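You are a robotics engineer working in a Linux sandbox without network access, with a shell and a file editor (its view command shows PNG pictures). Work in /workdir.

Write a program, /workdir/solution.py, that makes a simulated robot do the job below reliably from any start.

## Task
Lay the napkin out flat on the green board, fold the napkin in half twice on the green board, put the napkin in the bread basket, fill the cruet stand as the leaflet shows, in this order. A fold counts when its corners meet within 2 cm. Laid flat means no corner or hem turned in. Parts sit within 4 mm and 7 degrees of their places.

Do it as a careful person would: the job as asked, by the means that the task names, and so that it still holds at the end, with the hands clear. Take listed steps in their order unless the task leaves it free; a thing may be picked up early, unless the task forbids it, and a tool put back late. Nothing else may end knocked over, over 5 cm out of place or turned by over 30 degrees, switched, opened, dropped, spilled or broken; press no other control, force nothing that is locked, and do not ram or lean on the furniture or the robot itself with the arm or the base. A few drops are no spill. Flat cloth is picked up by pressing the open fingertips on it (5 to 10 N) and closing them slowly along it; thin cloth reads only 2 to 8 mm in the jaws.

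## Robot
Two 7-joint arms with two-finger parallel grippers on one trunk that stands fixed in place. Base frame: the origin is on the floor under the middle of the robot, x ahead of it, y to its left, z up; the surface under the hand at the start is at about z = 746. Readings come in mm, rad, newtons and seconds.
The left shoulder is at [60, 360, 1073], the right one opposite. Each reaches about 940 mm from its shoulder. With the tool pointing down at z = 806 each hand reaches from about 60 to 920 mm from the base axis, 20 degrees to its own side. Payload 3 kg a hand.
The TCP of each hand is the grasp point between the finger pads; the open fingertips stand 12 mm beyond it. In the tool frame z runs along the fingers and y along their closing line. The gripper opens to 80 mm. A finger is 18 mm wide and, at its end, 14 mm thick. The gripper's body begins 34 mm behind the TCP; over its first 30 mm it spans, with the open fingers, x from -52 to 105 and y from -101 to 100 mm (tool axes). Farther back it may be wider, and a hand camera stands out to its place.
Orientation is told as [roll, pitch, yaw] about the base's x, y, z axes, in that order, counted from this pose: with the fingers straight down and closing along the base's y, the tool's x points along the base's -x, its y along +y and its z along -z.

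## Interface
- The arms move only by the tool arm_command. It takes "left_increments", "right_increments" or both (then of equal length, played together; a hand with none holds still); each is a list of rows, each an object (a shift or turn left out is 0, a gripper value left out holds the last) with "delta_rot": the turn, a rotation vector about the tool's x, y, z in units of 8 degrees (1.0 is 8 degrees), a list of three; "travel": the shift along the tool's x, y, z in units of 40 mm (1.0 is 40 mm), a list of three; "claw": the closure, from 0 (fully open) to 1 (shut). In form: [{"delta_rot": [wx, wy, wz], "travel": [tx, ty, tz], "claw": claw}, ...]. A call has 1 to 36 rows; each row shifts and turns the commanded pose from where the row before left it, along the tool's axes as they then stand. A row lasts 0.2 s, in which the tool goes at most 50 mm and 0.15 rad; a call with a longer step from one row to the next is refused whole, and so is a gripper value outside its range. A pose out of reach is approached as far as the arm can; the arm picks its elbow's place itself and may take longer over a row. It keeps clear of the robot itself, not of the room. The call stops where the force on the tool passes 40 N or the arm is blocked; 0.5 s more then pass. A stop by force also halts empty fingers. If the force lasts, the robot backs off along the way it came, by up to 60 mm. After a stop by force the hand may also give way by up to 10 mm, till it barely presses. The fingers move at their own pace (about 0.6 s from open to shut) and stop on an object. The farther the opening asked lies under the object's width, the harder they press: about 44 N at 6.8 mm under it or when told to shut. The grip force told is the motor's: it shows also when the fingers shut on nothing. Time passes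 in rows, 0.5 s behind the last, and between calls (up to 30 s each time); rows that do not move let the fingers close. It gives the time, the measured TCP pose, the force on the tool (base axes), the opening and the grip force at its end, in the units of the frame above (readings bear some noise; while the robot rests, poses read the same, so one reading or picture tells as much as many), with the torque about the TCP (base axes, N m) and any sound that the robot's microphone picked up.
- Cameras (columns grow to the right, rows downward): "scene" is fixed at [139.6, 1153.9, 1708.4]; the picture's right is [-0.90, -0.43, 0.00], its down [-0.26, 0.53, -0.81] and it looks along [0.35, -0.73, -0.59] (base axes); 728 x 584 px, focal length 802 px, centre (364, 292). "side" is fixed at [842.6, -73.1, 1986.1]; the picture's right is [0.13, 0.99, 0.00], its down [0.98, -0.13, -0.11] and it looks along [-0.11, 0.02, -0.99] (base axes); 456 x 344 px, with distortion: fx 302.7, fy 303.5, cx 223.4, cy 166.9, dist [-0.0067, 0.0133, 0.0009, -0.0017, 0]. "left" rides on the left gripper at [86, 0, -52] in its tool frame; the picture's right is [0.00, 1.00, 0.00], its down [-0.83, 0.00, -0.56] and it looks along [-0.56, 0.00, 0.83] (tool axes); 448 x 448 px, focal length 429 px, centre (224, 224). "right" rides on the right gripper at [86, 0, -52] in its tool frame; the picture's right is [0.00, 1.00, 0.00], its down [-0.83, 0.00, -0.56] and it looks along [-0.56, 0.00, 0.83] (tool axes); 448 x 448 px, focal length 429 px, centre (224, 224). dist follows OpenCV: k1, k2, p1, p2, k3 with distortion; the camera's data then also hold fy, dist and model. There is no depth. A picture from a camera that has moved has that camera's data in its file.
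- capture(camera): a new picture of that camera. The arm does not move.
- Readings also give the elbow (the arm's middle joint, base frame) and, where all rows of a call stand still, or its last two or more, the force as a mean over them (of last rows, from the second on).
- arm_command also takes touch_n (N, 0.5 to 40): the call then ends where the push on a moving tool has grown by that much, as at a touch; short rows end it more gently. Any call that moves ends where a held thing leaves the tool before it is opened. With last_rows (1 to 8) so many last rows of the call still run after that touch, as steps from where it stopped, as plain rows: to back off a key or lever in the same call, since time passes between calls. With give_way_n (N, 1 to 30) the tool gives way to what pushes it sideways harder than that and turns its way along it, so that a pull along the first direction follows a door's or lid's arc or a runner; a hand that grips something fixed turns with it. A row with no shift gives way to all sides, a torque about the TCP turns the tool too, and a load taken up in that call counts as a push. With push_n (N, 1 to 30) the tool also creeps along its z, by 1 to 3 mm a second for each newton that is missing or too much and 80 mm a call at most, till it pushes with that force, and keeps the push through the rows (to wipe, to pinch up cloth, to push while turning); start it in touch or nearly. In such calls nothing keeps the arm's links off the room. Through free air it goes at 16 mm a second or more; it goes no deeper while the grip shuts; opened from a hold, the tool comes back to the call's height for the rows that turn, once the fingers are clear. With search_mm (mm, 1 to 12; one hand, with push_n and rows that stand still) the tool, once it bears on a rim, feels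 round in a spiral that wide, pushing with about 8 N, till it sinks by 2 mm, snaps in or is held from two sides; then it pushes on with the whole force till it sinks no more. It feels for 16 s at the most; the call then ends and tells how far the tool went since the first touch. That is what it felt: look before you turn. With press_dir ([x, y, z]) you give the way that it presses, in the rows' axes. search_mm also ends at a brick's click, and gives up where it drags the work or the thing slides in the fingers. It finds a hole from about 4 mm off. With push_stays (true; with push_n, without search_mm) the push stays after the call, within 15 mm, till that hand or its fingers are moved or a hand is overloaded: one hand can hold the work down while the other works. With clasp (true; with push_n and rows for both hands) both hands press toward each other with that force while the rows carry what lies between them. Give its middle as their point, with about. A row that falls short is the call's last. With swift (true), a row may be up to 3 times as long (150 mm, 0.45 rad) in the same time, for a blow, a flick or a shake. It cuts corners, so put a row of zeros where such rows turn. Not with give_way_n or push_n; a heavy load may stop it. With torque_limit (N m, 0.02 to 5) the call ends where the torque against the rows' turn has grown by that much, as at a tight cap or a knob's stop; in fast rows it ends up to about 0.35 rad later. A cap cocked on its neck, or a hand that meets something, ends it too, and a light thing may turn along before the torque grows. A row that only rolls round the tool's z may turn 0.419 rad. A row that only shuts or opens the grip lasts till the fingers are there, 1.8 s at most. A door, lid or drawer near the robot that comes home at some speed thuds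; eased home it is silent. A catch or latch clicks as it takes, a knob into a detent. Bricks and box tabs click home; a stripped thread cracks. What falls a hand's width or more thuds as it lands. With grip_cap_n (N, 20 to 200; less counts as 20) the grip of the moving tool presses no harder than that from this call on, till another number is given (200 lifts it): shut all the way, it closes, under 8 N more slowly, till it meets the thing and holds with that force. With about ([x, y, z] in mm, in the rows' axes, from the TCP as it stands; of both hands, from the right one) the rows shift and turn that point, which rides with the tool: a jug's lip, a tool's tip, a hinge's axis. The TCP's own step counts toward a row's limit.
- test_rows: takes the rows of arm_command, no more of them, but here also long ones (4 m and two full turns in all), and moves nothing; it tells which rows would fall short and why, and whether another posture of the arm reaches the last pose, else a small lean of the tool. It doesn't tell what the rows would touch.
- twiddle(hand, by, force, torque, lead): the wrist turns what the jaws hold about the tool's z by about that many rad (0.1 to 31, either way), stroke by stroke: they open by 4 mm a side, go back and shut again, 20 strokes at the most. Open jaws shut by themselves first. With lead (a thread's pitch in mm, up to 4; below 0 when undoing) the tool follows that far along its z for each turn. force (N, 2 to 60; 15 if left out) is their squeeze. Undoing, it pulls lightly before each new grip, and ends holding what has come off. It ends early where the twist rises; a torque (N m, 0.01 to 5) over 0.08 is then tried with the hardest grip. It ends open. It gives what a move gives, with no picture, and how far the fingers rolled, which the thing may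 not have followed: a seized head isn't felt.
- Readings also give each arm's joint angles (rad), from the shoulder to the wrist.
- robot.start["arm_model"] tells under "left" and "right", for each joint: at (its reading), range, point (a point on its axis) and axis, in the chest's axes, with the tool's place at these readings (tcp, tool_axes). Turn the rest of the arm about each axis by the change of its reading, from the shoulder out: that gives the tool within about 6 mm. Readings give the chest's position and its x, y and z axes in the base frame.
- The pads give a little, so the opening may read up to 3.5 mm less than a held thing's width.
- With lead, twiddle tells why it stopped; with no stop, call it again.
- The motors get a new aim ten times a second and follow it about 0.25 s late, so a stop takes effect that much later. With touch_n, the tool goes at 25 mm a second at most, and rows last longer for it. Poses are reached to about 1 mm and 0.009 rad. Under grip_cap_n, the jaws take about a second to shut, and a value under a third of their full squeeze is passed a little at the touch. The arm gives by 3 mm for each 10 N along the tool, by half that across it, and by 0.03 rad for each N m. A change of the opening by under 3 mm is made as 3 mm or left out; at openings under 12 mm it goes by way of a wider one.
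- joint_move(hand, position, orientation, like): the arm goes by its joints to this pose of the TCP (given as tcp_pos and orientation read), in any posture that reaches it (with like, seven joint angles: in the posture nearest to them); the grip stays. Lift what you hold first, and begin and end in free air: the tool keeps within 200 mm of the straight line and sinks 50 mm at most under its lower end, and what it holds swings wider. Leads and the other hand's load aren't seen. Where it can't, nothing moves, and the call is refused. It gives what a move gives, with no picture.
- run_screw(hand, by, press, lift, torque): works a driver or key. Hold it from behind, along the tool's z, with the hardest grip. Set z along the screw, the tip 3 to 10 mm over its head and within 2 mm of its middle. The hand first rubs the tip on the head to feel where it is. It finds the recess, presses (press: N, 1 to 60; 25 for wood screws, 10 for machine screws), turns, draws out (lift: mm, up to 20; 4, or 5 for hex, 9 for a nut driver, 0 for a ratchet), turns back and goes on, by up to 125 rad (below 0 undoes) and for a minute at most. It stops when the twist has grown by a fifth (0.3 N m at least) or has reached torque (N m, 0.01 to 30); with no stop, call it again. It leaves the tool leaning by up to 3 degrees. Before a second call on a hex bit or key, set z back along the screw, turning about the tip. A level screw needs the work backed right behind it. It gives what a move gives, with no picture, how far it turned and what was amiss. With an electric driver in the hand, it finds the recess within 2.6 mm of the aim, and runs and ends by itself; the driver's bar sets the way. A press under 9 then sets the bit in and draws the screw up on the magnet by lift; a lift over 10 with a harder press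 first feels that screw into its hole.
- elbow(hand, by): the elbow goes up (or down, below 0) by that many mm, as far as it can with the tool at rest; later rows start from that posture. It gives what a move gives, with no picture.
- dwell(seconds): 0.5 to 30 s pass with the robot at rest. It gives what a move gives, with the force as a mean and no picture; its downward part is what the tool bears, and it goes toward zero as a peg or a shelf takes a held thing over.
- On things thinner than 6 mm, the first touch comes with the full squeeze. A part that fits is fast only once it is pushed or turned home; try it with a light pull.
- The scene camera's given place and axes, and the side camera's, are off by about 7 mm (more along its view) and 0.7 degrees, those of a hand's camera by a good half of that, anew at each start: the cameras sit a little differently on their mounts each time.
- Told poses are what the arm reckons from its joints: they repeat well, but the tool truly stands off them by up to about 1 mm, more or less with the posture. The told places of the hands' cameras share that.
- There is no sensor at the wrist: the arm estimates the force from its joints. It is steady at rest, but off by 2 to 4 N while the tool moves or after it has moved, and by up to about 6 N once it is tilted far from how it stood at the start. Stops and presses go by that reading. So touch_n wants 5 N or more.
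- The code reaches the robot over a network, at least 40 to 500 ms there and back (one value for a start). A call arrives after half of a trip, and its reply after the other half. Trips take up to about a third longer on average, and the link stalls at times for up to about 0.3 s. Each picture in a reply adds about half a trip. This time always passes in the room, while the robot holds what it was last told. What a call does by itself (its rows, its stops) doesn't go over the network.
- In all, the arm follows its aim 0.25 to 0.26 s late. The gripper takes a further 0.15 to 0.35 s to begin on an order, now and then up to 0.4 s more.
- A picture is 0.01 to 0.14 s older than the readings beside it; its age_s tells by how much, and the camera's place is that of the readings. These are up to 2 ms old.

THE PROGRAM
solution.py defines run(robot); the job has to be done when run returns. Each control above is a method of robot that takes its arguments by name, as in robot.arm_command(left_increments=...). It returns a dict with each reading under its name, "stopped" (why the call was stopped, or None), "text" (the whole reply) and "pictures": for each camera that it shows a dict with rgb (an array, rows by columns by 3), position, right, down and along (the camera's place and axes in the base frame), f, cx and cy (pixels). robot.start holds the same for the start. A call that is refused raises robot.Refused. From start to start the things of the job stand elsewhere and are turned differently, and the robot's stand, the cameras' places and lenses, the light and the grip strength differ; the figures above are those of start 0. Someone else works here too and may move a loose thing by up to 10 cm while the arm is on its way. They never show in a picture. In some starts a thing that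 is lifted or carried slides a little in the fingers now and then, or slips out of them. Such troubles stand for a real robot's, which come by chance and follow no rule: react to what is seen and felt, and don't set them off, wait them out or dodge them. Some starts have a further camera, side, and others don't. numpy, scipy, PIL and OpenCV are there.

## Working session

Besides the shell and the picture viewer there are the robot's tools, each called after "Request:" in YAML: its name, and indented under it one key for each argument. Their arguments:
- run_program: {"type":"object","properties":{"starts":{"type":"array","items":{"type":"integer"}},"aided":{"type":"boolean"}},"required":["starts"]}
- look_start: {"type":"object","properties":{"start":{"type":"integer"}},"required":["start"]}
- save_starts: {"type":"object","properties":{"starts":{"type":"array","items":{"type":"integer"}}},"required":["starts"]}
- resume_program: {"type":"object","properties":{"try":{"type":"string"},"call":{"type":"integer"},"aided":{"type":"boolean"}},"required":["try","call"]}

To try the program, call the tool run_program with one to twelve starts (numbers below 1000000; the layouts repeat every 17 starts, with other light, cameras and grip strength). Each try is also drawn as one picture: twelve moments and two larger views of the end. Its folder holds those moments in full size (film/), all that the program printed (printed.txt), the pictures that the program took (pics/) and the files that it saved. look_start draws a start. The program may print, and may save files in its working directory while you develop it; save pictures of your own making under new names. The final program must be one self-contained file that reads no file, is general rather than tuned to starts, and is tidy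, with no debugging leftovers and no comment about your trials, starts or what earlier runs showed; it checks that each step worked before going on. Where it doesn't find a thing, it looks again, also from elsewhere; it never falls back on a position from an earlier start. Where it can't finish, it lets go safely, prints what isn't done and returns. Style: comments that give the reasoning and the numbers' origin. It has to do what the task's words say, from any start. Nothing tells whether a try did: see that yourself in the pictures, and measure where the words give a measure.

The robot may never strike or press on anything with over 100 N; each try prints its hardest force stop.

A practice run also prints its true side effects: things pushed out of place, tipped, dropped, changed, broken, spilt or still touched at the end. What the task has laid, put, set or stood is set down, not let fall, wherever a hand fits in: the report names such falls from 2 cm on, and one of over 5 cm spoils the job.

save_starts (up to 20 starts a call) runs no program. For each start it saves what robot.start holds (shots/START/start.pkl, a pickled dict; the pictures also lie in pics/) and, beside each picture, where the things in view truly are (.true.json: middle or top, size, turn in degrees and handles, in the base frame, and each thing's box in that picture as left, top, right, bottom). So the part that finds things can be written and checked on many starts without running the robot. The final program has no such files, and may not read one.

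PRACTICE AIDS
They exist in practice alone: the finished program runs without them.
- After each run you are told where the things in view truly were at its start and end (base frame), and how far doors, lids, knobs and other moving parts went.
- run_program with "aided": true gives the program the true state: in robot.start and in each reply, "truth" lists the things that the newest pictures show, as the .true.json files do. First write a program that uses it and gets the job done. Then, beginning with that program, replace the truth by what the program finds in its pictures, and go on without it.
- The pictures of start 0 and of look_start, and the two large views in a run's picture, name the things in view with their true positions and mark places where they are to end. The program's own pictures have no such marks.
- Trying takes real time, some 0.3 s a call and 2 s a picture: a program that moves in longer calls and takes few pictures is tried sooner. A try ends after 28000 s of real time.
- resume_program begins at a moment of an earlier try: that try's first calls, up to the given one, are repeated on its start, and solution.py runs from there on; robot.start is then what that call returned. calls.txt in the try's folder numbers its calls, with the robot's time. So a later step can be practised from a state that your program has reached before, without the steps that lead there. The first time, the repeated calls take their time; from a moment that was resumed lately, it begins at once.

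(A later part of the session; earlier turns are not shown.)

```bash
cd /workdir; cat src/h_then_fold.py; for f in dev/dbg.py dev/m0.py dev/m1.py dev/m4.py dev/m5.py dev/e1.py dev/arm0.py dev/exp.sh dev/log.sh dev/show.sh dev/fake.py; do echo "--- $f"; cat $f; done
```

```text
# ----------------------------------------------------------------------------- folding and serving

OVERHANG = 22.5         # enough for the pads to hold, and not so much that the hem droops out of their reach
ATTEMPTS = 1


def is_folded(napkin, before):
    """Whether the outline is half of the one before, which is given by its left, near, right and far side.

    A layer that misses by 17 mm along the fold's way makes the outline longer by half of that, and wider by all of it if across."""
    sides, (corners, along) = napkin.sides(), napkin.dents()
    longer, wider = sides[::2] - before[::2] / 2, sides[1::2] - before[1::2].max()
    debug("folded?", longer, wider, corners, along)
    return along < 12 and corners.max() < 20 and np.all(np.abs(longer) < 8.5) and np.all(np.abs(wider) < 15)


def lies_as(napkin, before):
    """Whether the cloth has kept its shape, but for what droops over the table's edge."""
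    return 0.93 < napkin.area / before.area < 1.04 and napkin.dents()[1] < 12


def unbent(quad, lengths):
    """The quad with its near corners where they would lie if they did not droop, given its left and right side."""
    far_left, near_left, near_right, far_right = quad
    return np.array([far_left, far_left + unit(near_left - far_left) * lengths[0],
                     far_right + unit(near_right - far_right) * lengths[1], far_right])


class Hold:
    """How a hand holds a hem by its faces: closing along `way`, with its camera outward.

    Near its shoulder the hand leans about the closing line, which leaves the pads as they are and draws the wrist away."""

    def __init__(self, hand, way, xy):
        self.way, self.yaw, self.aside = way, bearing(way) - 90 * OUTWARD[hand], 0.0
        self.aside = np.clip((20 - reach_left(hand, self.at(xy, BOARD_Z, 35, 79))) / 2.2, 0, 20)

    def at(self, xy, z, tilt, opening=0):
        """The pose with the near fingertip at a point."""
        tip = Rotation.from_rotvec(np.r_[self.way[1], -self.way[0], 0] * tilt, degrees=True).as_matrix()
        p = pose_from(np.zeros(3), tip @ axes(pose((0, 0), 0, self.yaw, heading(self.yaw) * -self.aside)), self.yaw)
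        return by_tip(xy, z + self.aside / 6, p[3], p[4:], self.way, opening)


class Folder(Spreader):
    """A pinch from above leaves too long a tail for an exact fold. So the hem is slid a little over the table's
    front edge and taken by its faces, with all of its layers."""

    def on_edge(self, u, v):
        return self.board.world((self.worker.table_edge + u, v))

    def overhang(self, xy):
        return self.worker.table_edge - self.board.local(xy)[..., 0]

    def scoop(self, spots, way):
        """Bring the near finger up under the overhanging cloth and close the far one on it. `spots` are the v's.

        Returns each hand's hold, or None."""
        worker = self.worker
        holds = {h: Hold(h, way, self.on_edge(0, v)) for h, v in spots.items()}

        def along(*stations):
            return {h: [holds[h].at(self.on_edge(u, v), TABLE_Z + high, tilt, opening) for u, high, tilt, opening in stations]
                    for h, v in spots.items()}
        # The tilt keeps the far finger above the cloth, and the gripper's body above the robot's own base.
        stopped = worker.go({h: path[0] for h, path in along((50, 110, 0, 79)).items()}, 79)
        if not stopped:
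            stopped = (worker.move(along((-30, 35, 8, 79)), 25) or worker.move(along((-30, -19, 21, 79), (-7, -19, 21, 79)), 10) or
                       worker.move(along((-3, -9, 29, 79), (-3, -2, 34, 79), (-3, 6, 35, 79)), 5) or
                       worker.move(along((-3, 6, 22, 0)), 4, [79, 0]) or worker.grip(spots, [0] * 4, grip_cap_n=20))
            debug("scoop", stopped, [worker.width(h) for h in spots], [hold.aside for hold in holds.values()])
            if not stopped and all(0.5 < worker.width(h) < 8 for h in spots):
                worker.held.update(holds)
                return holds
            worker.move(along((-3, 10, 22, 70)), 6, [min(map(worker.width, spots)), 70])
            worker.move(along((-30, 16, 15, 70), (-30, 40, 8, 70), (50, 110, 0, 70)), 15)
        return None

    def fold_over(self, starts, ends):
        """Take the overhanging hem at a point for each hand, and lay it on the points opposite."""
        worker = self.worker
        holds = self.scoop({h: self.board.local(xy)[1] for h, xy in starts.items()}, unit(sum(ends[h] - starts[h] for h in starts)))
        if holds is None:
            return
        # What lies in the jaws reaches beyond the fingertips' place once it is let go.
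        tails = {h: self.overhang(xy) - 4 for h, xy in starts.items()}
        lengths = {h: norm(ends[h] - starts[h]) for h in starts}

        def at(hand, distance, high, tilt, opening=0):
            return holds[hand].at(starts[hand] + (ends[hand] - starts[hand]) * distance / lengths[hand], BOARD_Z + high, tilt, opening)

        def arc(hand, angle, slack, tilt):
            """On a bow round the fold line, a little inside the cloth's length so that the lower half stays put."""
            along, high = heading(angle) * (lengths[hand] / 2 - tails[hand] - 6) * (1 - slack)
            return at(hand, lengths[hand] / 2 + 6 - along, 10 + high, tilt)
        bow = ((15, 0, 15), (35, 0.03, 5), (60, 0.05, 0), (85, 0.07, 0), (110, 0.12, 0), (135, 0.14, -5), (155, 0.1, -10))
        if (self.carry([{h: arc(h, *station) for h in starts} for station in bow], 18) and
                self.carry([{h: at(h, lengths[h] - tails[h] - 1, 14, -10) for h in starts}], 8)):
            worker.move({h: at(h, lengths[h] - tails[h] - 1, 14, -5, 50) for h in starts}, 5, [0, 50])
            worker.grip(starts, [50] * 2)
            worker.held.clear()
            worker.move({h: raised(worker.aim[h], 50) for h in starts}, 20)
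        self.let_go(list(worker.held))
        self.place = np.mean([ends[h] * 0.75 + starts[h] * 0.25 for h in starts], 0)

    def fold_once(self, flat):
        """Fold the flat napkin's near half onto its far half. Returns the strip, or None if it must be laid flat anew."""
        napkin = flat
        for _ in range(8):
            far_left, near_left, near_right, far_right = unbent(napkin.quad, flat.sides()[::2])
            hem, turn = (near_left + near_right) / 2, wrap(self.board.yaw + 90 - bearing(near_left - near_right))
            debug("hem", self.overhang([near_left, near_right]), self.board.local(hem), turn)
            if np.all(np.abs(self.overhang([near_left, near_right]) - OVERHANG) < 4.5) and abs(self.board.local(hem)[1] + 37) < 10:
                parts = {"left": 0.12, "right": 0.89}
                self.fold_over({h: near_left + (near_right - near_left) * part for h, part in parts.items()},
                               {h: far_left + (far_right - far_left) * part for h, part in parts.items()})
            else:
                spots = {h: hem + rotation(self.board.yaw - turn) @ (95, 115 * OUTWARD[h]) for h in HANDS}
                # The left hand's camera must stay over the board, away from the bottles.
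                spots["left"] -= heading(self.board.yaw + 90) * max(0.0, self.board.local(spots["left"])[1] - 88)
                if not self.slide(spots, hem, self.on_edge(-OVERHANG - 2, -37), turn):
                    return None
            napkin = self.see()
            if is_folded(napkin, flat.sides()):
                return napkin
            if not lies_as(napkin, flat):
                return None
        return None

    def fold_again(self, folded):
        """Turn the strip's open side to the left and fold its near half over. Returns the packet, or None."""
        def open_side_first(napkin):
            # The open side is the long one that faces away from the robot or, once turned, to the left.
            first = max(np.argsort(napkin.sides())[2:], key=lambda i: (napkin.quad[i] + napkin.quad[i - 3]) @ heading(self.board.yaw + 45))
            return np.roll(napkin.quad, -first, 0), np.roll(napkin.sides(), -first)

        strip, (_, sides) = folded, open_side_first(folded)
        for _ in range(8):
            far_open, near_open, near_shut, far_shut = unbent(open_side_first(strip)[0], sides[::2])
            end, way = (near_open + near_shut) / 2, unit(far_open + far_shut - near_open - near_shut)
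            turn = wrap(self.board.yaw - bearing(way))
            debug("end", self.overhang([near_open, near_shut]), self.board.local(end), turn)
            if abs(turn) < 4 and abs(self.overhang(near_open * 0.75 + near_shut * 0.25) - OVERHANG) < 3 and abs(self.board.local(end)[1] + 15) < 40:
                # The open side's two layers can part, so the hand holds them a quarter of the way in.
                self.fold_over({"right": near_open * 0.76 + near_shut * 0.24}, {"right": far_open * 0.76 + far_shut * 0.24})
            else:
                # Twisted by one hand, the strip would wrinkle.
                middle = (far_open + far_shut) / 4 + end / 2
                goal = self.on_edge((middle - near_open * 0.75 - near_shut * 0.25) @ way - OVERHANG - 1, -15)
                if not self.slide({"left": middle - way * 82, "right": middle + way * 125}, middle, goal, turn):
                    return None
            strip = self.see()
            if is_folded(strip, sides):
                return strip
            if not lies_as(strip, folded):
                return None
        return None

    def lower_into_basket(self, length, reach):
        """The packet hangs `length` below the fingertips; laid along a diagonal, its tip lies `reach` beyond the middle."""
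        worker, basket, plans = self.worker, self.worker.basket, []
        stations = ((reach - 35, length + 55, 35), (reach - 35, length - 5, 35), (reach - 60, length - 30, 35),
                    (reach - 0.55 * length, 0.62 * length, 30), (reach - 0.85 * length, 0.27 * length, 18), (reach - length + 3, 16, 10))
        for quarter in range(-2, 2):
            way, yaw = heading(basket.yaw + 45 + 90 * quarter), basket.yaw + 135 + 90 * quarter
            leans = [reaching("right", by_tip(basket.centre + way * far, BASKET_Z + high, yaw, way * tilt, way, 0))[4:] for far, high, tilt in stations]
            path = [by_tip(basket.centre + way * far, BASKET_Z + high, yaw, lean, way, 0) for (far, high, _), lean in zip(stations, leans)]
            path.append(by_tip(basket.centre + way * (reach - length - 10), BASKET_Z + 16, yaw, leans[-1] - way * 2, way, 34))
            if reach_left("right", np.array(path)).min() > 4 and worker.clearance(np.array(path), 0).min() > 4:
                plans.append((sum(map(norm, leans)) + abs(yaw - 90) / 10, path))
        debug("basket plans", [plan[0] for plan in plans])
        if not plans:
            raise GiveUp("the hand does not reach into the bread basket")
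        over, *down, opened_up = min(plans, key=lambda plan: plan[0])[1]
        if self.play([{"right": over}], 25) and self.play([{"right": p} for p in down], 13):
            worker.move({"right": opened_up}, 4, [0, 34])
            worker.grip(["right"], [34] * 3)
            worker.held.clear()
            worker.move({"right": reaching("right", raised(worker.aim["right"], 70))}, 15)
        self.place = worker.aim["right"][:2]

    def serve(self, folded):
        """Take the packet by the corner where its four layers end, and lay it in the basket. True once it is seen there."""
        worker, packet, loose = self.worker, folded, heading(self.board.yaw + 45)
        for _ in range(8):
            middle = packet.quad.mean(0)
            tip = max(packet.quad, key=lambda corner: (corner - middle) @ loose)
            turn, reach, loose = wrap(self.board.yaw + 180 - bearing(tip - middle)), norm(tip - middle), -heading(self.board.yaw)
            if abs(turn) < 7 and abs(self.overhang(tip) - 32) < 6:
                v, length = self.board.local(tip)[1], 2 * reach - self.overhang(tip) + 4
                if holds := self.scoop({"right": v}, heading(self.board.yaw)):
                    lift = ((5, 44, 15), (50, 134, 10), (110, length + 55, 10))
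                    if self.carry([{"right": holds["right"].at(self.on_edge(u, v), BOARD_Z + high, tilt)} for u, high, tilt in lift], 20):
                        self.lower_into_basket(length, reach)
                    self.let_go(list(worker.held))
            else:
                if not self.slide({"right": middle}, middle, self.on_edge(reach - 32, -60), turn * 1.02):
                    return False
                worker.locate_basket()
            packet = self.see()
            debug("in basket", worker.basket.local(packet.quad), packet.sides())
            if worker.basket.covers(packet.outline, -4).all():
                return packet.sides().min() > SIDE / 2 - 27 and packet.sides().max() < SIDE / 2 + 22
            if not lies_as(packet, folded):
                return False
        return False

    def fold_and_serve(self):
        """Whatever slips or misses its mark, the napkin is laid flat again and the steps are made anew."""
        for _ in range(ATTEMPTS):
            strip = self.fold_once(self.lay_flat())
            packet = strip and self.fold_again(strip)
            if packet and self.serve(packet):
                return
        raise GiveUp("the napkin does not lie folded in the basket")
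--- dev/dbg.py

import pickle, time, os
def nap(r,tag=''):
    for t in r.get('truth',[]):
        if t['name']=='napkin':
            print('   NAP',tag,np.array(t['own_corners']).astype(int).tolist(),t['lies_open'],t['top_z']); return np.array(t['own_corners'])
def truth(r,name):
    return next((t for t in r.get('truth',[]) if t['name']==name),None)
class Logged:
    def __init__(s,robot,verbose=True):
        s.r=robot; s.start=robot.start; s.Refused=robot.Refused; s.v=verbose; s.n=0; ARMM.extend([robot.start['arm_model']] if 'arm_model' in robot.start else [])
    def __getattr__(s,name):
        f=getattr(s.r,name)
        def call(**k):
            r=f(**k); s.n+=1; s.last=r
            if name=='arm_command' and s.v:
                hs=[h for h in HANDS if h+'_increments' in k]
                print('  #%d t=%.0f'%(s.n,r['time']),*['%s %s F%s w%.1f'%(h[0],r[h+'_tcp_pos'],r[h+'_ft_force'],r[h+'_grip_width']) for h in hs],{a:b for a,b in k.items() if 'incr' not in a} or '',(r['stopped'] or '')[:110])
            if name=='arm_command' and (r['stopped'] and 'as much as was asked' not in r['stopped'] or 'short' in r['text'] or 'reach' in r['text']):
                debug('  !!',s.n,(r['stopped'] or '').replace('(the readings are from after the stop)','').split(';')[0][11:],[l[:5]+l[l.find('(row'):][:60] for l in r['text'].split('\n') if 'out of reach' in l],'sw',[swivel(r,h) for h in HANDS])
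            return r
        return call

def _fmt(x):
    if isinstance(x,dict): return '{'+' '.join('%s:%s'%(k,_fmt(v)) for k,v in x.items())+'}'
    if isinstance(x,(np.ndarray,list,tuple)): return '['+' '.join(_fmt(v) for v in x)+']'
    if isinstance(x,(float,np.floating)): return ('%.2f'%x if abs(x)<3 else '%.1f'%x if abs(x)<30 else '%.0f'%x)
    return str(x)
LOG=[]
def debug(*a):
    line=' '.join(_fmt(x) for x in a); LOG.append(line)
    with open('debug.txt','a') as f: f.write(line+'\n')
OFFSET=np.zeros(2)
SNAP=[0]; ROBOT=[]
def snap(N,C=None):
    im=np.clip(N.plan.rgb*1.1,0,255).astype(np.uint8).copy(); o=N.plan.origin; I=lambda p:tuple(np.round(p-o).astype(int).tolist())
    if C is None: SNAP[0]+=1
    m=(360,360)
    if N.area:
        cv2.polylines(im,[(N.outline-o).round().astype(np.int32)],True,(0,255,255),1)
        m=np.clip(((N.outline.min(0)+N.outline.max(0))/2-o).astype(int),240,480)
    for c in C or []:
        if c.red is not None:
            for h in c.hems: cv2.line(im,I(c.tip),I(c.tip+h*35),((255,255,255),(255,160,0),(255,0,255))[c.red],2)
        cv2.putText(im,'%d'%(c.score*100),I(c.tip-c.inward*22+(-10,5)),0,.6,(255,255,0) if c.red is not None else (90,140,255),2)
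    t=ROBOT and truth(ROBOT[0].last,'napkin')
    if t:
        for k in t['own_corners']: cv2.circle(im,I(N.plan.view.locate(N.plan.view.project(k),747)),5,(0,60,255),2)
        if C is None: debug('  snap',SNAP[0],t['lies_open'],np.array(t['own_corners']),t['top_z'])
    cv2.imwrite('n%02d.png'%SNAP[0],im[m[1]-240:m[1]+240,m[0]-240:m[0]+240,::-1])

def wrist_of(r,h):
    M=ARMM[0][h]; q=np.array(r[h+'_joint angles'])-M['at']; p=np.array(M['point'][5],float)
    for j in (3,2,1,0): o=np.array(M['point'][j]); p=o+Rotation.from_rotvec(np.array(M['axis'][j])*q[j]).apply(p-o)
    return p+[0,0,1073.]
ARMM=[]
def swivel(r,h):
    if not ARMM: return 0
    a=unit(wrist_of(r,h)-SHOULDER[h]); e=np.array(r[h+'_elbow'])-SHOULDER[h]; side=unit(np.cross([0,0,1.],a)); up=np.cross(a,side)
    return round(math.degrees(math.atan2(e@side*OUTWARD[h],e@up)))
--- dev/m0.py
import random
def start(robot):
    robot=Logged(robot,0); ROBOT.append(robot); A=Worker(robot); r=robot.capture(camera='scene')
    t=truth(r,'green board') or truth(robot.start,'green board'); A.board=Block((t.get('top') or t['centre'])[:2],0,(205,210),746)
    return robot,A
--- dev/m1.py
def run(robot):
    robot,A=start(robot)
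    A.obstacles=[Block((700,0),0,(450,900),900)]; A.go({'left':REST['left']}); A.keep_to_board()
    try:
        A.locate_basket(); A.feel_table_edge(); C=Folder(A); C.fold_and_serve(); debug('DONE',A.now['time'])
    except GiveUp as e: debug('GIVEUP',e)
--- dev/m4.py
def run(robot):
    ARMM.append(pickle.loads(ARM0)); robot,A=start(robot); A.find_board=lambda:A.board; A.survey(); print('MOUNTS',{h:m.round(2).tolist() for h,m in A.mounts.items()},A.board.centre,A.board.yaw,A.board.half)
    try:
        A.locate_basket(); A.feel_table_edge(); C=Folder(A); C.place=A.board.centre; C.fold_and_serve(); debug('DONE',A.now['time'])
    except GiveUp as e: debug('GIVEUP',e)
--- dev/m5.py
def known5(robot):
    ARMM.append(pickle.loads(ARM0)); robot,A=start(robot)
    A.mounts={'left':np.array([-1.1,1.05,1.99,0.24,-0.34,0.28]),'right':np.array([-1.55,0.02,1.59,0.02,-0.27,0.26])}
    A.board=Block((595.6,-60.2),0.107,(205,210),746); A.table_edge=-245; A.basket=Basket((844,-439),-10.2,(124,123),782); A.keep_to_board()
    C=Folder(A); C.place=A.board.world((-100,-30)); return robot,A,C
def watch(robot,A,cams):
    old=A.send
    def send(rows,**k):
        s=old(rows,**k)
        if min(A.at(h)[2] for h in rows)<860:
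            for c in cams: r=robot.capture(camera=c)
            t=truth(robot.capture(camera='scene'),'napkin')
            debug('   w',robot.n,{h[0]:(A.at(h)[:3],A.width(h)) for h in rows},np.array(t['own_corners']) if t else '')
        return s
    A.send=send; return old
--- dev/e1.py
class Fake:
    def __init__(s,n,sides): s.quad=n.quad; s.area=n.area*1.02; s.s=np.array(sides,float)
    def sides(s): return s.s
def run(robot):
    robot,A,C=known5(robot); n=C.see(); old=watch(robot,A,['right'])
    strip=C.fold_once(Fake(n,(326,336,338,333)))
--- dev/arm0.py
ARM0= b'\x80\x04\x95\xad\x06\x00\x00\x00\x00\x00\x00}\x94(\x8c\x04left\x94}\x94(\x8c\x02at\x94]\x94(G?\xb7\x0e,\x12\xad\x81\xaeG?i\xb9\x0e\xa9\xe6\xee\xb7G?\\\xac\x081&\xe9yG@\x00\xa3\xa7\xda\xa4\xfc\xa4G\x00\x00\x00\x00\x00\x00\x00\x00G?\xf0\xef\x15a\x91\x14\x90G?\xb7\x97$tS\x8e\xf3e\x8c\x05range\x94]\x94(]\x94(G\xc0\x06\xe6\x12\x83\x90B\xd9G@\x06\xe6\x12\x83\x90B\xd9e]\x94(G\xbf\xfb\xa5e\x7f\xb6\x99\x85G?\xfb\xa5e\x7f\xb6\x99\x85e]\x94(G\xc0\x06\xe6\x12\x83\x90B\xd9G@\x06\xe6\x12\x83\x90B\xd9e]\x94(G?\xba\xce\xee\x0f<\xb3\xe5G@\x08K\x82\x7f\xa1\xa0\xcfe]\x94(G\xc0\x06\xe6\x12\x83\x90B\xd9G@\x06\xe6\x12\x83\x90B\xd9e]\x94(G\xbf\xe2nC\xaay\xbb\xaeG@\x08\xfe=\x1c\xc1\x00\xe7e]\x94(G\xc0\r.\x92O"}\x03G@\x00\x9d\x92\xb7\xfe\x08\xafee\x8c\x05point\x94]\x94(]\x94(G@N\x00\x00\x00\x00\x00\x00G@v\x80\x00\x00\x00\x00\x00G\x00\x00\x00\x00\x00\x00\x00\x00e]\x94(G@N\x00\x00\x00\x00\x00\x00G@v\x80\x00\x00\x00\x00\x00G\x00\x00\x00\x00\x00\x00\x00\x00e]\x94(G@N\x80\x00\x00\x00\x00\x00G@v~fffffG@s\xc0\x00\x00\x00\x00\x00e]\x94(G@a\xe333333G@v\x04\xcc\xcc\xcc\xcc\xcdG@s\xbb33333e]\x94(G@\x80%\x99\x99\x99\x99\x9aG@s\xe0\x00\x00\x00\x00\x00G@h\xec\xcc\xcc\xcc\xcc\xcde]\x94(G@\x80%\x99\x99\x99\x99\x9aG@s\xe0\x00\x00\x00\x00\x00G@h\xec\xcc\xcc\xcc\xcc\xcde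]\x94(G@\x82\xe333333G@s^fffffG@W \x00\x00\x00\x00\x00ee\x8c\x04axis\x94]\x94(]\x94(G\x00\x00\x00\x00\x00\x00\x00\x00G\x00\x00\x00\x00\x00\x00\x00\x00G\xbf\xf0\x00\x00\x00\x00\x00\x00e]\x94(G?\xb7\x03\xaf\xb7\xe9\x0f\xf9G?\xef\xdei\xadB\xc3\xcaG\x00\x00\x00\x00\x00\x00\x00\x00e]\x94(G\xbfie+\xd3\xc3a\x13G?3\xa9*0U2aG\xbf\xf0\x00\x00\x00\x00\x00\x00e]\x94(G?\xb7y\xa6\xb5\x0b\x0f(G?\xef\xdd\x97\xf6+j\xe8G\x00\x00\x00\x00\x00\x00\x00\x00e]\x94(G\xbf\xeb\xc6\xa7\xef\x9d\xb2-G?\xb4tS\x8e\xf3MjG?\xdf]\xccc\xf1A e]\x94(G?\xb7s\x18\xfcPH\x17G?\xef\xdd\x97\xf6+j\xe8G\x00\x00\x00\x00\x00\x00\x00\x00e]\x94(G\xbf*6\xe2\xeb\x1cC-G?\x1a6\xe2\xeb\x1cC-G?\xf0\x00\x00\x00\x00\x00\x00ee\x8c\x06slides\x94]\x94(\x89\x89\x89\x89\x89\x89\x89e\x8c\x03tcp\x94]\x94(G@\x82\xe333333G@s^fffffG\xc0\x1e\x00\x00\x00\x00\x00\x00e\x8c\ttool_axes\x94]\x94(]\x94(G\xbf\xf0\x00\x00\x00\x00\x00\x00G\xbf3\xa9*0U2aG\xbf*6\xe2\xeb\x1cC-e]\x94(G\xbf3\xa9*0U2aG?\xf0\x00\x00\x00\x00\x00\x00G\xbf\x1a6\xe2\xeb\x1cC-e]\x94(G?*6\xe2\xeb\x1cC-G\xbf\x1a6\xe2\xeb\x1cC-G\xbf\xf0\x00\x00\x00\x00\x00\x00eeu\x8c\x05right\x94}\x94(h\x03]\x94(G?\xd4T`\xaad\xc2\xf8G\xbf\xa9\xbc\xfdK\xf0\x99[G?\xbe\x84\x8b\xeb[-MG@\x00\xdc\xd5\xf9\x9c8\xb0G?y\xb9\x0e\xa9\xe6\xee\xb7G?\xf1Ws\x18\xfcPHG?\xdb\xc4\xda\x90\x03\xee\xa2eh\x05]\x94(]\x94(G\xc0\x06\xe6\x12\x83\x90B\xd9G@\x06\xe6\x12\x83\x90B\xd9e]\x94(G\xbf\xfb\xa5e\x7f\xb6\x99\x85G?\xfb\xa5e\x7f\xb6\x99\x85e]\x94(G\xc0\x06\xe6\x12\x83\x90B\xd9G@\x06\xe6\x12\x83\x90B\xd9e]\x94(G?\xba\xce\xee\x0f<\xb3\xe5G@\x08K\x82\x7f\xa1\xa0\xcfe]\x94(G\xc0\x06\xe6\x12\x83\x90B\xd9G@\x06\xe6\x12\x83\x90B\xd9e]\x94(G\xbf\xe2nC\xaay\xbb\xaeG@\x08\xfe=\x1c\xc1\x00\xe7e]\x94(G\xc0\r.\x92O"}\x03G@\x00\x9d\x92\xb7\xfe\x08\xafeeh\x0e]\x94(]\x94(G@N\x00\x00\x00\x00\x00\x00G\xc0v\x80\x00\x00\x00\x00\x00G\x00\x00\x00\x00\x00\x00\x00\x00e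]\x94(G@N\x00\x00\x00\x00\x00\x00G\xc0v\x80\x00\x00\x00\x00\x00G\x00\x00\x00\x00\x00\x00\x00\x00e]\x94(G@Fs33333G\xc0v\xd0\x00\x00\x00\x00\x00G@s\xb9\x99\x99\x99\x99\x9ae]\x94(G@]\xe6fffffG\xc0t\xa1\x99\x99\x99\x99\x9aG@s\xfb33333e]\x94(G@|\xe4\xcc\xcc\xcc\xcc\xcdG\xc0eY\x99\x99\x99\x99\x9aG@j\x9c\xcc\xcc\xcc\xcc\xcde]\x94(G@|\xe4\xcc\xcc\xcc\xcc\xcdG\xc0eY\x99\x99\x99\x99\x9aG@j\x9c\xcc\xcc\xcc\xcc\xcde]\x94(G@\x80\xf1\x99\x99\x99\x99\x9aG\xc0`\xbc\xcc\xcc\xcc\xcc\xcdG@Zy\x99\x99\x99\x99\x9aeeh\x17]\x94(]\x94(G\x00\x00\x00\x00\x00\x00\x00\x00G\x00\x00\x00\x00\x00\x00\x00\x00G?\xf0\x00\x00\x00\x00\x00\x00e]\x94(G\xbf\xd3\xfc\xb9#\xa2\x9cxG?\xeeffffffG\x00\x00\x00\x00\x00\x00\x00\x00e]\x94(G\xbf\xa8y=\xd9\x7fb\xb7G\xbf\x90\x13\xa9*0U2G?\xef\xf5Y\xb3\xd0|\x85e]\x94(G\xbf\xdb\x10\xcb)^\x9e\x1bG?\xec\xff\x97$tS\x8fG\xbfx\x93t\xbcj~\xfae]\x94(G?\xe9\xa9\xfb\xe7l\x8bDG?\xd7\xc1\xbd\xa5\x11\x9c\xe0G\xbf\xdd\xf3\xb6E\xa1\xca\xc1e]\x94(G\xbf\xda\xe4\x8e\x8aq\xdejG?\xed\tk\xb9\x8c~(G\xbf:6\xe2\xeb\x1cC-e]\x94(G?*6\xe2\xeb\x1cC-G\xbf3\xa9*0U2aG\xbf\xf0\x00\x00\x00\x00\x00\x00eeh ]\x94(\x89\x89\x89\x89\x89\x89\x89eh"]\x94(G@\x80\xf1\x99\x99\x99\x99\x9aG\xc0`\xbc\xcc\xcc\xcc\xcc\xcdG@\x17\x99\x99\x99\x99\x99\x9aeh$]\x94(]\x94(G\xbf\xf0\x00\x00\x00\x00\x00\x00G?3\xa9*0U2aG\xbf*6\xe2\xeb\x1cC-e]\x94(G?3\xa9*0U2aG?\xf0\x00\x00\x00\x00\x00\x00G\xbf3\xa9*0U2ae]\x94(G?*6\xe2\xeb\x1cC-G\xbf3\xa9*0U2aG\xbf\xf0\x00\x00\x00\x00\x00\x00eeuu.'
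--- dev/exp.sh
#!/bin/bash
# usage: dev/exp.sh file.py  -> solution.py = sources + debug helpers + experiment
cd /workdir; cat src/[a-y]_*.py dev/dbg.py "$@" > solution.py; python3 -m py_compile solution.py
--- dev/log.sh
#!/bin/bash
cd /workdir; for d in runs/$1*; do echo "== $d"; grep -v "snap\|^basket\|^play stopped in row .* the force on the tool ch" $d/debug.txt | sed -E 's/ -?0\.00 -?0\.00\]/]/g; s/ None\]/]/g; s/the force on the tool passed its limit at/FORCE/; s/^(span [0-9]+ \S+).*/\1/' | awk '/^span/{s=s" "$2"/"$3;next}{if(s)print "span"s;s="";print}' | cut -c1-${2:-150}; done
--- dev/show.sh
#!/bin/bash
# dev/show.sh run cols size [glob]
cd /workdir; python3 - "$@" <<'P'
import sys,glob,cv2; sys.path.insert(0,'dev'); from tile import tile
run,cols,size,*g=sys.argv[1:]; fs=[f for d in sorted(glob.glob(f'runs/{run}*')) for p in (g or ['n*.png']) for f in sorted(glob.glob(d+'/'+p))]
cv2.imwrite('view/a.png',tile([cv2.imread(f) for f in fs],int(cols),int(size),[f.split('start')[1][:-4] for f in fs]))
P
--- dev/fake.py
exec(open('dev/base.py').read())
import pickle
ST=pickle.load(open(sorted(__import__('glob').glob('shots/*/start.pkl'))[0],'rb'))
CENTRES=[(645,40),(595,-10),(645,-60),(645,90),(545,-60),(595,-60),(645,-60),(695,-10),(695,-60),(545,40),(495,-10),(595,40),(545,40),(595,90),(595,40),(595,-10),(645,90)]
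class FR:
    start=ST; Refused=Exception
def fake(c,bk=(235,-349,0)):
    A=Worker(FR()); A.board=Block(c,0,(205,210),746); A.keep_to_board(); A.obstacles[-1]=Block(A.board.world(bk[:2]),bk[2],(123,123),782); return A
def why(A,paths,opening,start=None):
    tr={}; out=[]
    for h in HANDS:
        p=np.vstack([(start or A.aim)[h],*paths.get(h,[])]); tr[h]=blend(p,np.linspace(0,len(p)-1,43))
        if h in paths:
            g=A.clearance(tr[h],opening); r=reach_left(h,tr[h]); out+=[h,'gap %.0f@%d'%(g.min(),g.argmin()),'reach %.0f@%d'%(r.min(),r.argmin())]
    g=np.array([gap_between_arms(*p) for p in zip(tr['left'][::3],tr['right'][::3])]); return out+['arms %.0f@%d (%.0f %.0f)'%(g.min(),3*g.argmin(),g[0],g[-1])]
```

```bash
cd /workdir; ls -d runs/08*; cat runs/084*/debug.txt | cut -c1-220; ls runs/084*/pics | head -80; cat dev/k1.py
```

```text
runs/080_start5
runs/081_start5
runs/082_start5
runs/083_start5
runs/084_start5
runs/085_start8
  snap 1 0.97 [[659 69 748] [659 -248 750] [334 -261 731] [334 55 753]] 758
hem [18.7 22.3] [-266 -37] 0.61
   w 8 {l:[[358 33 792] 80] r:[[358 -226 793] 80]} [[659 69 748] [659 -248 750] [334 -261 731] [334 55 753]]
   w 11 {l:[[377 32 746] 80] r:[[377 -225 748] 80]} [[659 69 748] [659 -248 750] [337 -261 733] [337 55 753]]
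   w 14 {l:[[374 32 778] 80] r:[[373 -226 780] 80]} [[659 69 748] [659 -248 750] [335 -253 758] [350 54 763]]
   w 17 {l:[[344 31 757] 15.9] r:[[344 -227 759] 11.2]} [[654 67 748] [655 -252 750] [353 -253 756] [353 54 755]]
   w 20 {l:[[344 31 757] 1.80] r:[[343 -226 759] 2.20]} [[651 63 748] [646 -257 750] [347 -256 755] [348 55 756]]
scoop None [1.80 2.20] [0.00 10.1]
   w 23 {l:[[620 38 822] 1.80] r:[[623 -216 823] 2.10]} [[651 63 748] [646 -257 750] [626 -245 818] [622 63 817]]
   w 26 {l:[[646 40 772] 1.80] r:[[649 -216 773] 2.20]} [[653 63 749] [648 -259 751] [662 -239 766] [647 64 768]]
   w 29 {l:[[668 38 771] 50] r:[[672 -215 771] 50]} [[656 63 747] [651 -260 750] [680 -248 748] [659 61 747]]
   w 32 {l:[[668 38 770] 50] r:[[673 -215 771] 50]} [[656 63 747] [651 -260 750] [680 -248 748] [659 61 747]]
   w 35 {l:[[668 38 820] 50] r:[[673 -215 821] 50]} [[656 63 747] [651 -260 750] [680 -248 748] [659 61 747]]
  snap 2 0.50 [[656 63 747] [651 -260 750] [680 -248 748] [659 61 747]] 763
folded? [-1.00 6.8] [1.74 -6.2] [6.5 1.07 3.8 12.3] 3.9
182_right.json
182_right.png
183_scene.json
183_scene.png
186_right.json
186_right.png
189_right.json
189_right.png
190_scene.json
190_scene.png
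192_right.json
192_right.png
193_scene.json
193_scene.png
195_right.json
195_right.png
196_scene.json
196_scene.png
198_right.json
198_right.png
199_scene.json
199_scene.png
201_right.json
201_right.png
202_scene.json
202_scene.png
204_right.json
204_right.png
205_scene.json
205_scene.png
207_right.json
207_right.png
208_scene.json
208_scene.png
210_right.json
210_right.png
211_scene.json
211_scene.png
213_right.json
213_right.png
214_scene.json
214_scene.png
216_right.json
216_right.png
217_scene.json
217_scene.png
221_right.json
221_right.png
def tipped(xy,z,yaw,way,tilt,side,opening):
    R=Rotation.from_rotvec(np.r_[way[1],-way[0],0]*tilt,degrees=True).as_matrix()@axes(pose((0,0),0,yaw,heading(yaw)*side))
    p=pose_from(np.zeros(3),R,yaw); return by_tip(xy,z,p[3],p[4:],way,opening)
def run(robot):
    global ARM_FOLDED
    robot=Logged(robot,0); A=Worker(robot); A.obstacles=[Block((900,0),0,(440,900),900)]
    way=heading(0)
    for ex,ys,sides in ((451,(61,-61),(-9,-9)),(451,(61,-61),(-4,-4)),(351,(11,-111),(-15,-15)),(301,(11,-111),(-15,-15)),(301,(11,-111),(-20,-5)),(251,(61,-61),(-15,-15)),(251,(61,-61),(-10,-10))):
        for h in HANDS:
            try: A.now=robot.joint_move(hand=h,position=REST[h][:3].tolist(),orientation=[0,0,0],like=ELBOW_UP); A.aim[h]=REST[h].copy()
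            except robot.Refused as e: debug('refused',e)
        Y=dict(zip(HANDS,ys)); S=dict(zip(HANDS,sides))
        at=lambda u,z,t,op:{h:tipped((ex+u,Y[h]),740+z,-90*OUTWARD[h],way,t,-S[h],op) for h in HANDS}
        debug('case',ex,ys,sides)
        A.move(at(50,260,0,79),45,79)
        for st in ((-30,38,8,79),(-30,-16,21,79),(-3,9,35,79),(-3,9,22,0),(12,52,15,0),(90,140,0,0)):
            if ex>400: st=(st[0]-60,st[1]+60,*st[2:])
            g=at(*st); s=A.move(g,20,st[3])
            debug(st,[round(float(reach_left(h,g[h]))) for h in HANDS],'gap',gap_between_arms(*g.values()),'miss',[norm((A.at(h)-g[h])[:3]) for h in HANDS],A.now['left_joint angles'][2::2],A.now['right_joint angles'],(s or '')[:50])
        A.move(at(50,260,0,79),45,79)
```

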